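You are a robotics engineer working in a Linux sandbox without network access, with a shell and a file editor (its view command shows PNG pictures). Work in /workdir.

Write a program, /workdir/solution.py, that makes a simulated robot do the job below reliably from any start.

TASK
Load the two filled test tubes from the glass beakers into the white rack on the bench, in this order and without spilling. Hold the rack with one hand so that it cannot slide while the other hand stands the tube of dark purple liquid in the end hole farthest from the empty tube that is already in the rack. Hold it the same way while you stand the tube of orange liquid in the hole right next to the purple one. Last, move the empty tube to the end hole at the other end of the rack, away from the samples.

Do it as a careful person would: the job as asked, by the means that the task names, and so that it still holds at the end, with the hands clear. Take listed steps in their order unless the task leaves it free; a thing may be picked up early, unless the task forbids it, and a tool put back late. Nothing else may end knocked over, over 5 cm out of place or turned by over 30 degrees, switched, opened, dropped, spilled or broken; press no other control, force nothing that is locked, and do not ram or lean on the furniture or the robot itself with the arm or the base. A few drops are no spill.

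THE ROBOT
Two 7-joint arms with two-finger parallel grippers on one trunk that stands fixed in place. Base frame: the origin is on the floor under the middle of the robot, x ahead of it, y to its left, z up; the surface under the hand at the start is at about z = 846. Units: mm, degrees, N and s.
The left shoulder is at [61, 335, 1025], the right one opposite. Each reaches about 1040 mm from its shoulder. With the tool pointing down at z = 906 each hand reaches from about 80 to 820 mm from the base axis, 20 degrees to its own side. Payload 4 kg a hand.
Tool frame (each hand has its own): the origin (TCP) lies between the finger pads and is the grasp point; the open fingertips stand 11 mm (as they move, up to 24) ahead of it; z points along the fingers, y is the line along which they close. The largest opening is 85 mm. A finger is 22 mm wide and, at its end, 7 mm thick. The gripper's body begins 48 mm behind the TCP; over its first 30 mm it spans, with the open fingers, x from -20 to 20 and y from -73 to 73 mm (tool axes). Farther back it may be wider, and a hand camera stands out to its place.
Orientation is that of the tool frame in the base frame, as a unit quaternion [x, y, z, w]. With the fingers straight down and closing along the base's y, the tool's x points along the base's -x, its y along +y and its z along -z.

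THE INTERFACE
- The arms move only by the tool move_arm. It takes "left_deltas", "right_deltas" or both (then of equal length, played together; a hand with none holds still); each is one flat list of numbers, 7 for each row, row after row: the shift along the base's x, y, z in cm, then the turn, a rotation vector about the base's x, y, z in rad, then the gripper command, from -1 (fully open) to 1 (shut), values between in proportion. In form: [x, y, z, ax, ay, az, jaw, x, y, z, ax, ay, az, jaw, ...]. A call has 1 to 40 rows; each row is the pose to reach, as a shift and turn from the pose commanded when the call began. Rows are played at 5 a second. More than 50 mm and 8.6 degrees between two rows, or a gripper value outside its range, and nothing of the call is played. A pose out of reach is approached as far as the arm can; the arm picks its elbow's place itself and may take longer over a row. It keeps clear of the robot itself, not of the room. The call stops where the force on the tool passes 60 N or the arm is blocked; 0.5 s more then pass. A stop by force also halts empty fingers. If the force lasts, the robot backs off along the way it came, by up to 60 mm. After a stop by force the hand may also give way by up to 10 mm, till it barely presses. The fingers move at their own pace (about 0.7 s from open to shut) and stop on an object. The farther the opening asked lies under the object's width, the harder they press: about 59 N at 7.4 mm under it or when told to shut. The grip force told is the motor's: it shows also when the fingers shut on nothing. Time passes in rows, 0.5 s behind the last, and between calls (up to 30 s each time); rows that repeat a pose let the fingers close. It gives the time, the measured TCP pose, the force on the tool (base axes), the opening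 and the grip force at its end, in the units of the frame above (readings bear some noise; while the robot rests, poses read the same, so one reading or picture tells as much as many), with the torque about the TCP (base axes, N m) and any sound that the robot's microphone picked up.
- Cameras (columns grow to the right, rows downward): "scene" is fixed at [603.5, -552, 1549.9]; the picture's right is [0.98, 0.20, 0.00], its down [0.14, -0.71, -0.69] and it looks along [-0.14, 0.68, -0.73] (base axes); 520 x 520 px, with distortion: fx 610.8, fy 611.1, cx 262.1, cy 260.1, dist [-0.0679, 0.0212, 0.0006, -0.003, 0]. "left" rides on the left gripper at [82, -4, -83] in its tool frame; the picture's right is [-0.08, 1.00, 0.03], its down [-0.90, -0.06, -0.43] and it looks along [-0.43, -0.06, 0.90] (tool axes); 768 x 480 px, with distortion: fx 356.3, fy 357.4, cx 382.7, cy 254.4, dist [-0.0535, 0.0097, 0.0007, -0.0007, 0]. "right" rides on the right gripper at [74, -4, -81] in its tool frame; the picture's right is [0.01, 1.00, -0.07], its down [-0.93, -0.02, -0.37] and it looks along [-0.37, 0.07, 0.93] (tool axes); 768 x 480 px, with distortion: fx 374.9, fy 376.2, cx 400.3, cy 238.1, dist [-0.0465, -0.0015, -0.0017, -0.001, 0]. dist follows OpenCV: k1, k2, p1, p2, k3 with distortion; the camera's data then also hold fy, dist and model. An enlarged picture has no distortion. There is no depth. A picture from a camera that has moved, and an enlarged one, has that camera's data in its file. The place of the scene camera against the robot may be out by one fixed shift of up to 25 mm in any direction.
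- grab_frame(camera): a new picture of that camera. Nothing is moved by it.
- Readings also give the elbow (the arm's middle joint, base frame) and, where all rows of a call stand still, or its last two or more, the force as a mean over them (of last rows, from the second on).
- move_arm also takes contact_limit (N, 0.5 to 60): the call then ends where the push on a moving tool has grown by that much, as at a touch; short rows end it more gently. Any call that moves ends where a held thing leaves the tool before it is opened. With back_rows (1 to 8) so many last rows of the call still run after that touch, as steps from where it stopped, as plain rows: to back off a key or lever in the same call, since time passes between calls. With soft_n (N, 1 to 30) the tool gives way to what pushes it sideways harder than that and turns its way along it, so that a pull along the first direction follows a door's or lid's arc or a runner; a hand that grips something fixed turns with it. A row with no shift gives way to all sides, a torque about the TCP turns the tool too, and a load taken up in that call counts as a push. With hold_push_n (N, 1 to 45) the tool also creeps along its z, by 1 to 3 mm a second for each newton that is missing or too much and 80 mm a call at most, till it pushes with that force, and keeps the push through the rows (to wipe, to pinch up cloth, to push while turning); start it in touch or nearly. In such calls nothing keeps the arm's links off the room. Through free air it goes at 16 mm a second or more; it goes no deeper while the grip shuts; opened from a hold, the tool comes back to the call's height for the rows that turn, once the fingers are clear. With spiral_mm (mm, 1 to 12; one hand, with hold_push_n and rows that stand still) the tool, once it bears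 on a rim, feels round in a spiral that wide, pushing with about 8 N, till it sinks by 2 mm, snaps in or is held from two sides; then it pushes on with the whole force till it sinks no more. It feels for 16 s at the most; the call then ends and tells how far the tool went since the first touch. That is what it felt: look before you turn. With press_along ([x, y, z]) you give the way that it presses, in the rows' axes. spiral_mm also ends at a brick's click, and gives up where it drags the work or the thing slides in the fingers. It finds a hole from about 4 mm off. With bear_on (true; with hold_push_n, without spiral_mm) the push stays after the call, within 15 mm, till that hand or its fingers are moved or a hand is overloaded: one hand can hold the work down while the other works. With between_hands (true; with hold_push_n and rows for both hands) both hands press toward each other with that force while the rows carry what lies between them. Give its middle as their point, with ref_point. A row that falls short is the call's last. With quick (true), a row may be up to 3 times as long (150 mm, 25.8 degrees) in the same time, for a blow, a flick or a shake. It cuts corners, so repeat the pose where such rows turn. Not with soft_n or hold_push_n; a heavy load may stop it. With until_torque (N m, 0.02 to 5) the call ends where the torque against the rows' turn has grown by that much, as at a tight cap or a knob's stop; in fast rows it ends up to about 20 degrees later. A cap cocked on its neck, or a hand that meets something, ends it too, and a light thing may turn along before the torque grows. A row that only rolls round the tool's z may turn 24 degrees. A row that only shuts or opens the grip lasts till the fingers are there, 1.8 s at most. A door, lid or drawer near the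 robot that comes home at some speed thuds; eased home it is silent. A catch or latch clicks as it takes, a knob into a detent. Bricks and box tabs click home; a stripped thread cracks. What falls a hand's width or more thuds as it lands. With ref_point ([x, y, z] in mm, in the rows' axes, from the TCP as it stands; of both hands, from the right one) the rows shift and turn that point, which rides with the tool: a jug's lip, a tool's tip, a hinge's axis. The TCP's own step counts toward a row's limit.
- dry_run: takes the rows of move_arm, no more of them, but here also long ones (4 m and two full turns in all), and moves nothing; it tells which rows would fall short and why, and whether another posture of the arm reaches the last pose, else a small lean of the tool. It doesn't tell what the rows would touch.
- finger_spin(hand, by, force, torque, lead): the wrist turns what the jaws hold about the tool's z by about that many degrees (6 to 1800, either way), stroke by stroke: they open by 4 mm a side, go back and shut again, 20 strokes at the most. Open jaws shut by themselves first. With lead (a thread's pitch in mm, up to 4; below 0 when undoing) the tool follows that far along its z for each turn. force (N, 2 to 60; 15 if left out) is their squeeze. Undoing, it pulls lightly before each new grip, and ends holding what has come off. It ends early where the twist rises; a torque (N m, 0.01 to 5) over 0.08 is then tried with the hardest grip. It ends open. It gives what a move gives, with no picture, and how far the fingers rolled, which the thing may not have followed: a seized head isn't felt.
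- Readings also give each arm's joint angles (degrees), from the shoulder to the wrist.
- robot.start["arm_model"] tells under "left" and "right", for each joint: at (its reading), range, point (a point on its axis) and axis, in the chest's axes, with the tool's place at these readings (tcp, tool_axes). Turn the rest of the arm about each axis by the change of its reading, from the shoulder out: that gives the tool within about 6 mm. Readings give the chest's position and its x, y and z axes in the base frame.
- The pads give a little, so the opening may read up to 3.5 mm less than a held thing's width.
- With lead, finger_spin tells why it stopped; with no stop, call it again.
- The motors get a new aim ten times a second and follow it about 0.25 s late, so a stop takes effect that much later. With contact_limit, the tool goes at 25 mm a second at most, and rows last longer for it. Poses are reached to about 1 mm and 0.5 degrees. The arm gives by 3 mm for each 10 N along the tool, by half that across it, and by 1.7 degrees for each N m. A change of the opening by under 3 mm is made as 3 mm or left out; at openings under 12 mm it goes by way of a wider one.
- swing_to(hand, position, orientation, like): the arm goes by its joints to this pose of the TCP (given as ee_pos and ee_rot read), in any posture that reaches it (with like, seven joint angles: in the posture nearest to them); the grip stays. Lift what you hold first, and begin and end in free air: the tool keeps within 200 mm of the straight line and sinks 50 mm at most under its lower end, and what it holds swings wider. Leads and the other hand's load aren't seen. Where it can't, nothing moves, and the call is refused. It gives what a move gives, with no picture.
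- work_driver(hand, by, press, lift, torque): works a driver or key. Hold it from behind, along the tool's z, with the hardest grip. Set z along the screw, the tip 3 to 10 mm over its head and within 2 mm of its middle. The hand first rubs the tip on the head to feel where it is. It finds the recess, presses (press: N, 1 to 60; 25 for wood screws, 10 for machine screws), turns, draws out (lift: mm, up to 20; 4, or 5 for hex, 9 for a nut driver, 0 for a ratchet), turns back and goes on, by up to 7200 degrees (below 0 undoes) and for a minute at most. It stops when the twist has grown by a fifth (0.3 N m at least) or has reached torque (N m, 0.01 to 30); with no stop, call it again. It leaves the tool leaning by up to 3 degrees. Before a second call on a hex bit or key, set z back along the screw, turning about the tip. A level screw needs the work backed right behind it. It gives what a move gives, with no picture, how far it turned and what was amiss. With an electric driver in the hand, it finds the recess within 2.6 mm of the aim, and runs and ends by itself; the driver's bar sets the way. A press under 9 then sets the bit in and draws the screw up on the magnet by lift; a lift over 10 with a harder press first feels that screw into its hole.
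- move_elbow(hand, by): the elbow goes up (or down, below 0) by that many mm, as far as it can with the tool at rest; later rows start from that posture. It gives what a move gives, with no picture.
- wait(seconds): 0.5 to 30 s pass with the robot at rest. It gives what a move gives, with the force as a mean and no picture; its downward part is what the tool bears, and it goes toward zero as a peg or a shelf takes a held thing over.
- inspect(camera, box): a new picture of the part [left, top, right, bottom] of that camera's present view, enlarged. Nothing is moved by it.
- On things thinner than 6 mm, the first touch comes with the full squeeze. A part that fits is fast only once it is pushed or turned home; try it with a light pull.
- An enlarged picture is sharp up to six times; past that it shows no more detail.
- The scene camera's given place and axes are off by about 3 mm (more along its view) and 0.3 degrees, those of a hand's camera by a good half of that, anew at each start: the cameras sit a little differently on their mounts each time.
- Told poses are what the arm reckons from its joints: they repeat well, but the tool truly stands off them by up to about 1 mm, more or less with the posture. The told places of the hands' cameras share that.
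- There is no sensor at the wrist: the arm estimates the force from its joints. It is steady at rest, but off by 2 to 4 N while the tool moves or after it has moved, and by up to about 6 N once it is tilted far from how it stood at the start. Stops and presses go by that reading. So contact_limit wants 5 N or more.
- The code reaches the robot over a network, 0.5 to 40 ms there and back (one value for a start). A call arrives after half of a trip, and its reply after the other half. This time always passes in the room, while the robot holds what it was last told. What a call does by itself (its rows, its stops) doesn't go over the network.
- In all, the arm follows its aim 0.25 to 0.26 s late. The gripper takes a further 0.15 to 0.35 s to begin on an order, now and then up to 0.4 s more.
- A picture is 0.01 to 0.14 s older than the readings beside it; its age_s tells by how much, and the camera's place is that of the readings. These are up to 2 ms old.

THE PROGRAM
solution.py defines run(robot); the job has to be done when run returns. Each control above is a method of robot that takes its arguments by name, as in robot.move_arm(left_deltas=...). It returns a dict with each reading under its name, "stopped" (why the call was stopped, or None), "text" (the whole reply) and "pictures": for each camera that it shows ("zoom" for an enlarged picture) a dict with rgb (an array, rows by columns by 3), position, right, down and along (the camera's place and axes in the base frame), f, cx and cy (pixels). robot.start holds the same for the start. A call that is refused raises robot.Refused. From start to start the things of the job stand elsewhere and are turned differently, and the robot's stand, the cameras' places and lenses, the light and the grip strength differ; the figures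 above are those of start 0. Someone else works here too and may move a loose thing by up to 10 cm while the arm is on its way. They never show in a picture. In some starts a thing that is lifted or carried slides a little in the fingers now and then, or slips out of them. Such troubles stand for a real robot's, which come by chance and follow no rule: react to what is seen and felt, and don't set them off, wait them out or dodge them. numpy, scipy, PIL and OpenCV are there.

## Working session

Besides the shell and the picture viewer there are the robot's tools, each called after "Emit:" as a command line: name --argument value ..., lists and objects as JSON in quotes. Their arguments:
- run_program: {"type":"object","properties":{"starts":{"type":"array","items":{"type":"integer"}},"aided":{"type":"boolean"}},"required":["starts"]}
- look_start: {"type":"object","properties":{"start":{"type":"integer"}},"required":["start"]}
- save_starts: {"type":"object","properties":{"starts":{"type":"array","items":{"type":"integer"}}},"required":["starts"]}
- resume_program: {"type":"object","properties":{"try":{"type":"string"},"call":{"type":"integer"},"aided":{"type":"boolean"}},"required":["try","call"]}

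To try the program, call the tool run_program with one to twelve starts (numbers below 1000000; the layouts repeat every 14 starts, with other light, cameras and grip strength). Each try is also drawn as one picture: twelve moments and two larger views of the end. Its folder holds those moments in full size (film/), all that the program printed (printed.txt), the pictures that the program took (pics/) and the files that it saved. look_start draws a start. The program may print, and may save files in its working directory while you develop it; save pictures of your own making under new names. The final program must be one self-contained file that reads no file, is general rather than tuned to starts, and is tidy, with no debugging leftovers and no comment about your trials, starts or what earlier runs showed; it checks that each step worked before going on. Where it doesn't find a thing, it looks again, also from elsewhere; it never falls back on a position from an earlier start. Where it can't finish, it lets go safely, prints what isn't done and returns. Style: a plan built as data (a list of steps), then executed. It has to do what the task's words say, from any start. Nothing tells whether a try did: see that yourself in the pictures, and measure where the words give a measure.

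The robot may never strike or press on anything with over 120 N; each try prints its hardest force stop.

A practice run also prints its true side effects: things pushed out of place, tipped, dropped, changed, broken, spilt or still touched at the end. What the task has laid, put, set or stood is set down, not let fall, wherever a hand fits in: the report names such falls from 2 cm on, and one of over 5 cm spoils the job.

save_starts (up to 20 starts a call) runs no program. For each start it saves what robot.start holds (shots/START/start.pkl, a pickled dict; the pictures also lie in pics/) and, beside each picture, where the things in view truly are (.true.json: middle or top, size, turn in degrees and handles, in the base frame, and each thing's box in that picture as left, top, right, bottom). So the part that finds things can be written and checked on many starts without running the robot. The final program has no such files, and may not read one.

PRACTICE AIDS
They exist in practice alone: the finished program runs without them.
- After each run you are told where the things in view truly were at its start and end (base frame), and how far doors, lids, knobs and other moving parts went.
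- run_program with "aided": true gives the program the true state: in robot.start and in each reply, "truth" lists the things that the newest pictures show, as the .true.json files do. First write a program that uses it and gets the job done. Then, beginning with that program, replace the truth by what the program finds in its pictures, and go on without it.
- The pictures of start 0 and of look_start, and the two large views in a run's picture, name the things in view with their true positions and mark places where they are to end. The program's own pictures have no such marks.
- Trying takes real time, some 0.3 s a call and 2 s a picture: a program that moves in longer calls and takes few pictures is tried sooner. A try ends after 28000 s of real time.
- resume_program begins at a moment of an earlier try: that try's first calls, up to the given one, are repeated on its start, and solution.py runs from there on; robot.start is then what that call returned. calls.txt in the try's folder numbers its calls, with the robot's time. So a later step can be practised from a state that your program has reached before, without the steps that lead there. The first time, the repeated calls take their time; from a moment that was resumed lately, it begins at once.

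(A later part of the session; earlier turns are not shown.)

View /tmp/ends3.png

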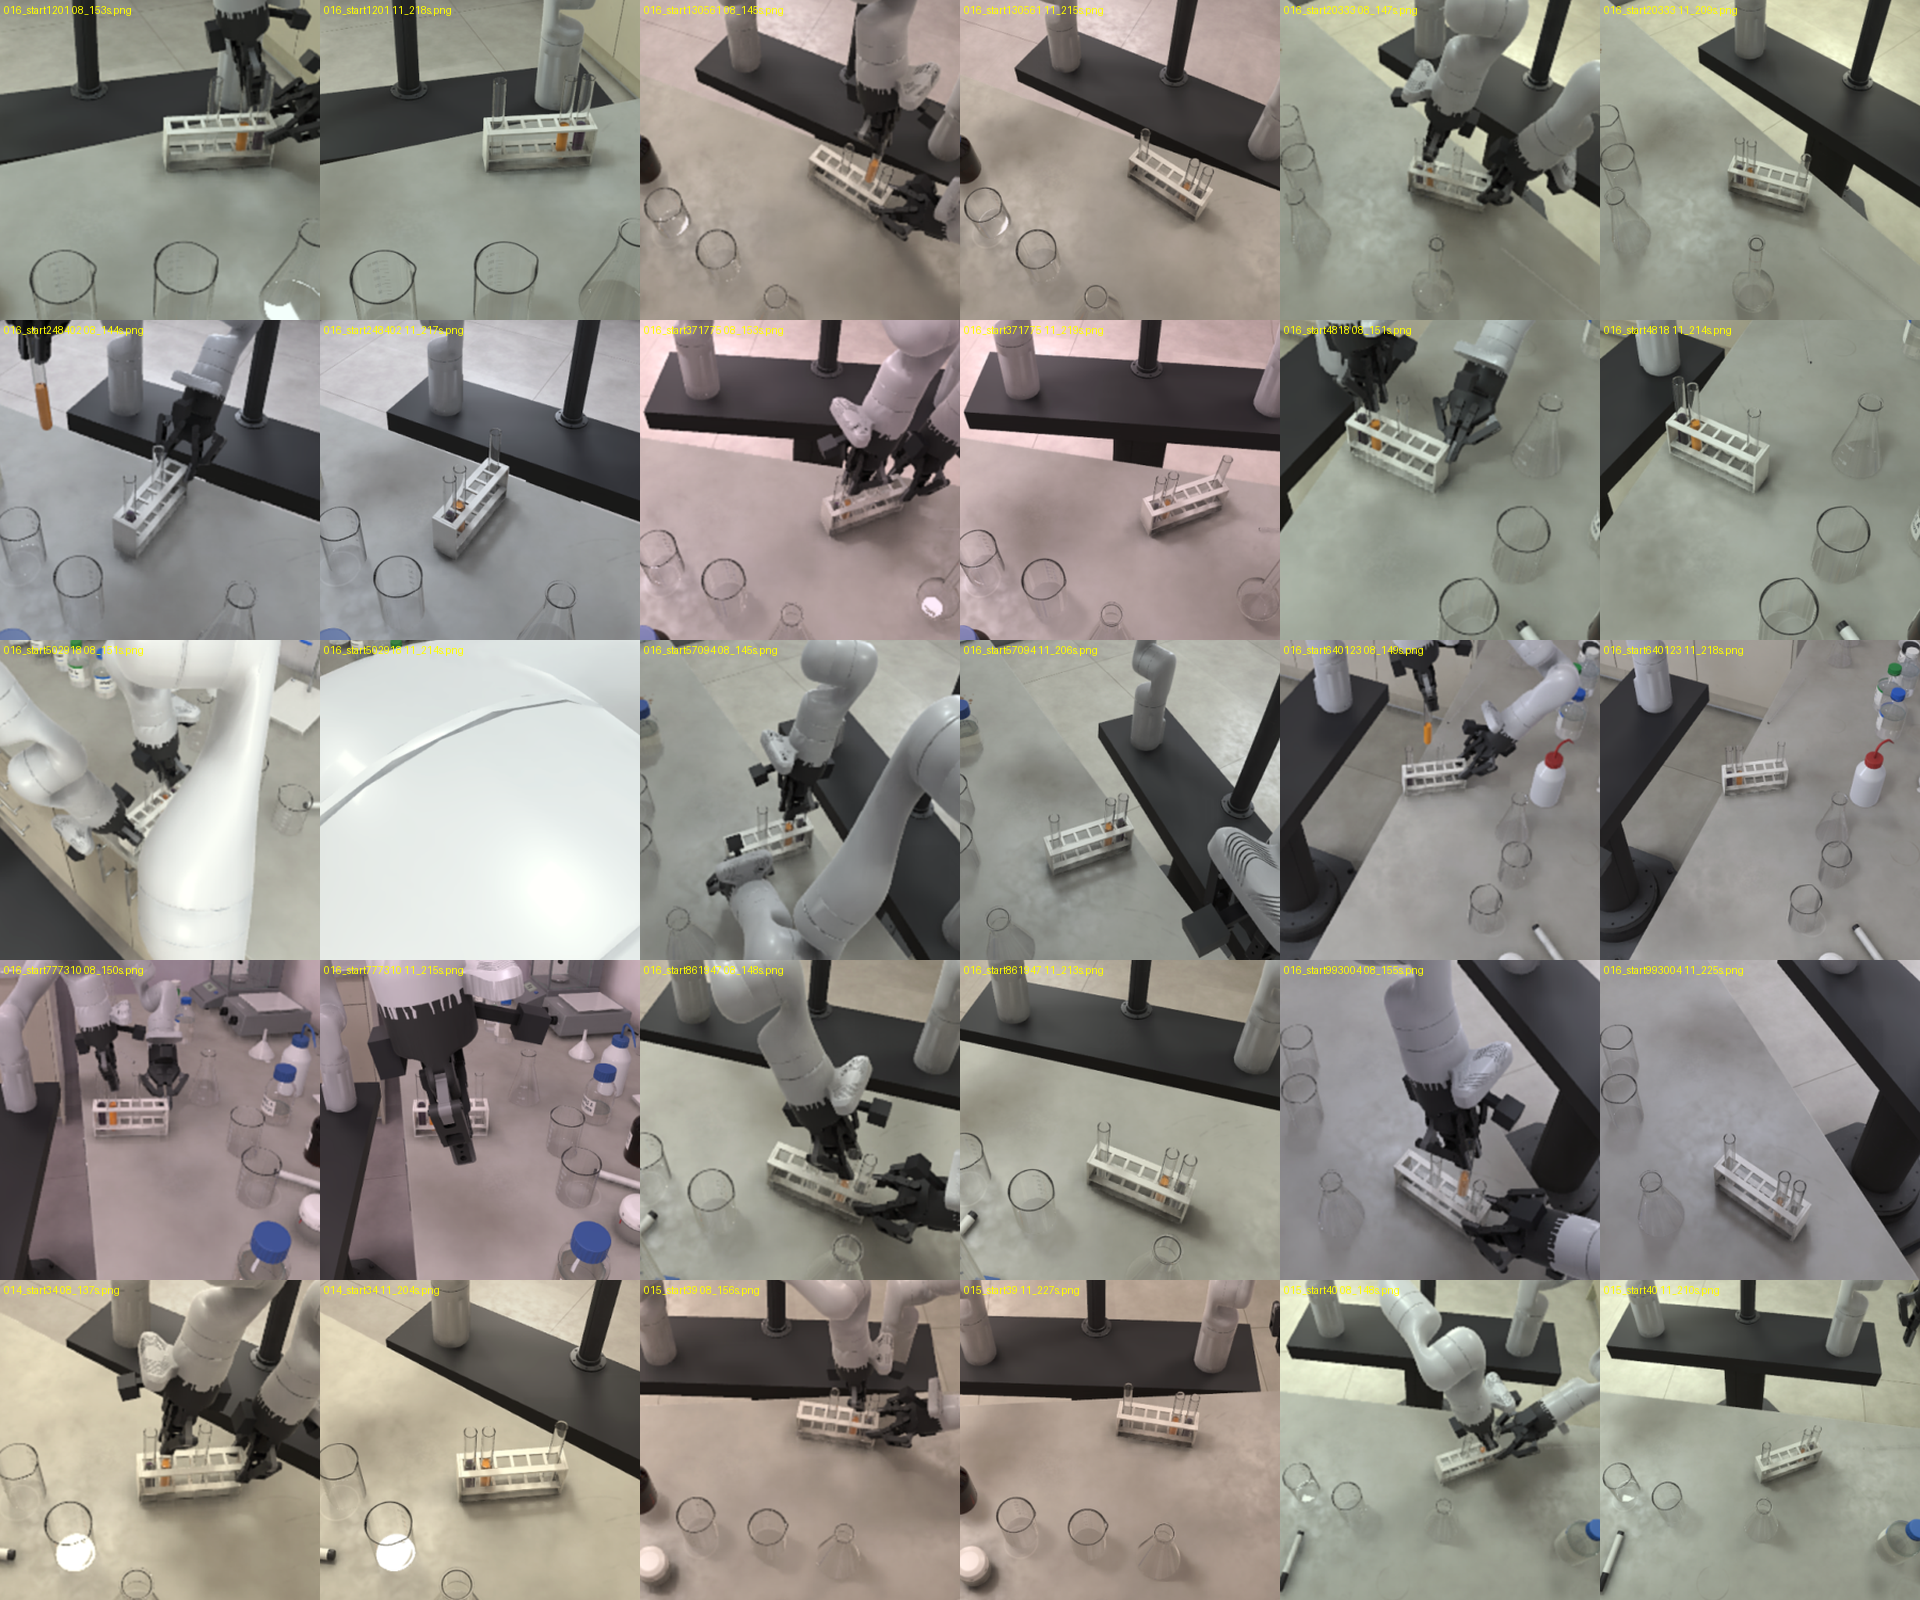

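```bash
cd /workdir && python3 - <<'E'
from PIL import Image, ImageDraw
import glob
fs=sorted(glob.glob('runs/016_start502918/pics/*.png'))[-9:]
W=Image.new('RGB',(3*614,3*384))
for i,f in enumerate(fs):
    im=Image.open(f).convert('RGB').resize((614,384),Image.LANCZOS)
    ImageDraw.Draw(im).text((4,4),f.split('/')[-1],fill=(255,255,0))
    W.paste(im,((i%3)*614,(i//3)*384))
W.save('/tmp/ends4.png')
E
md5sum solution.py
```

```text
83c68edc5207105af819af77e7489226  solution.py
```

View /tmp/ends4.png

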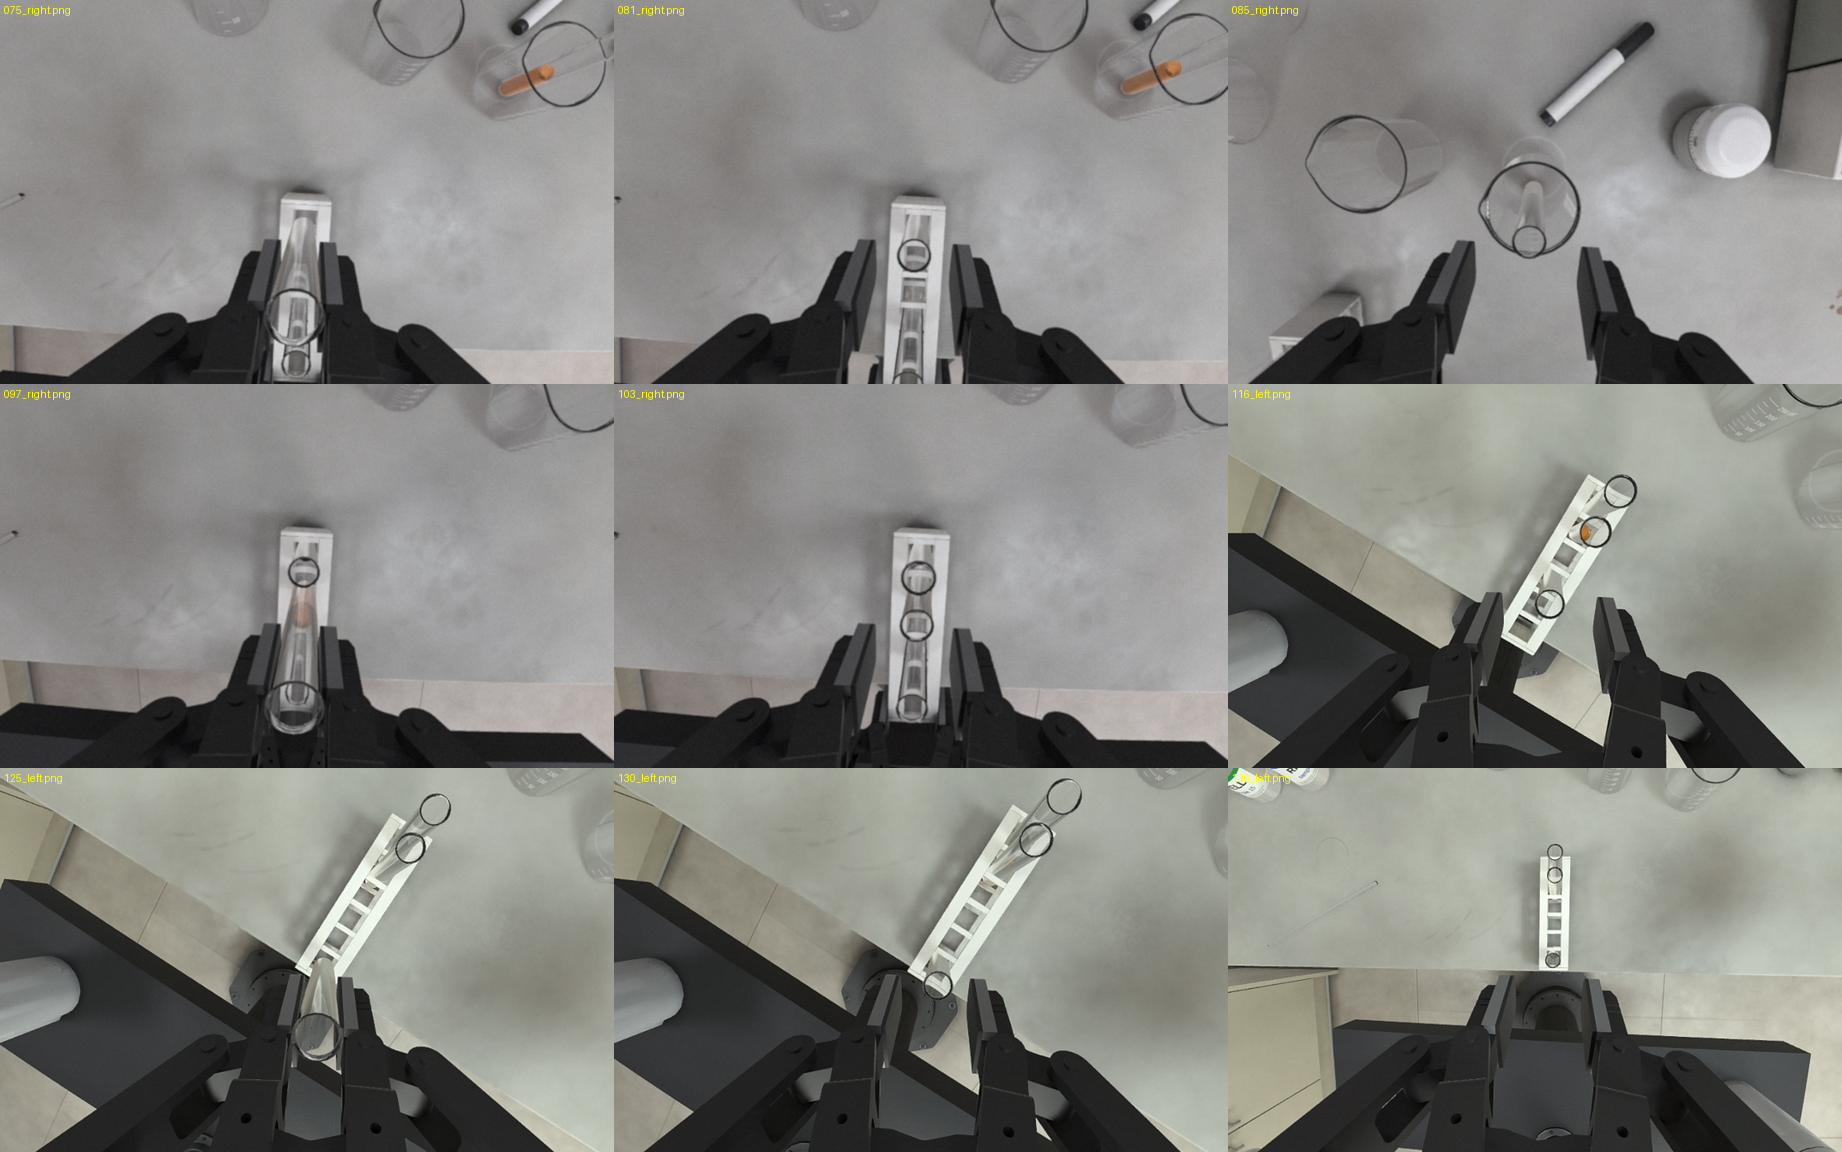

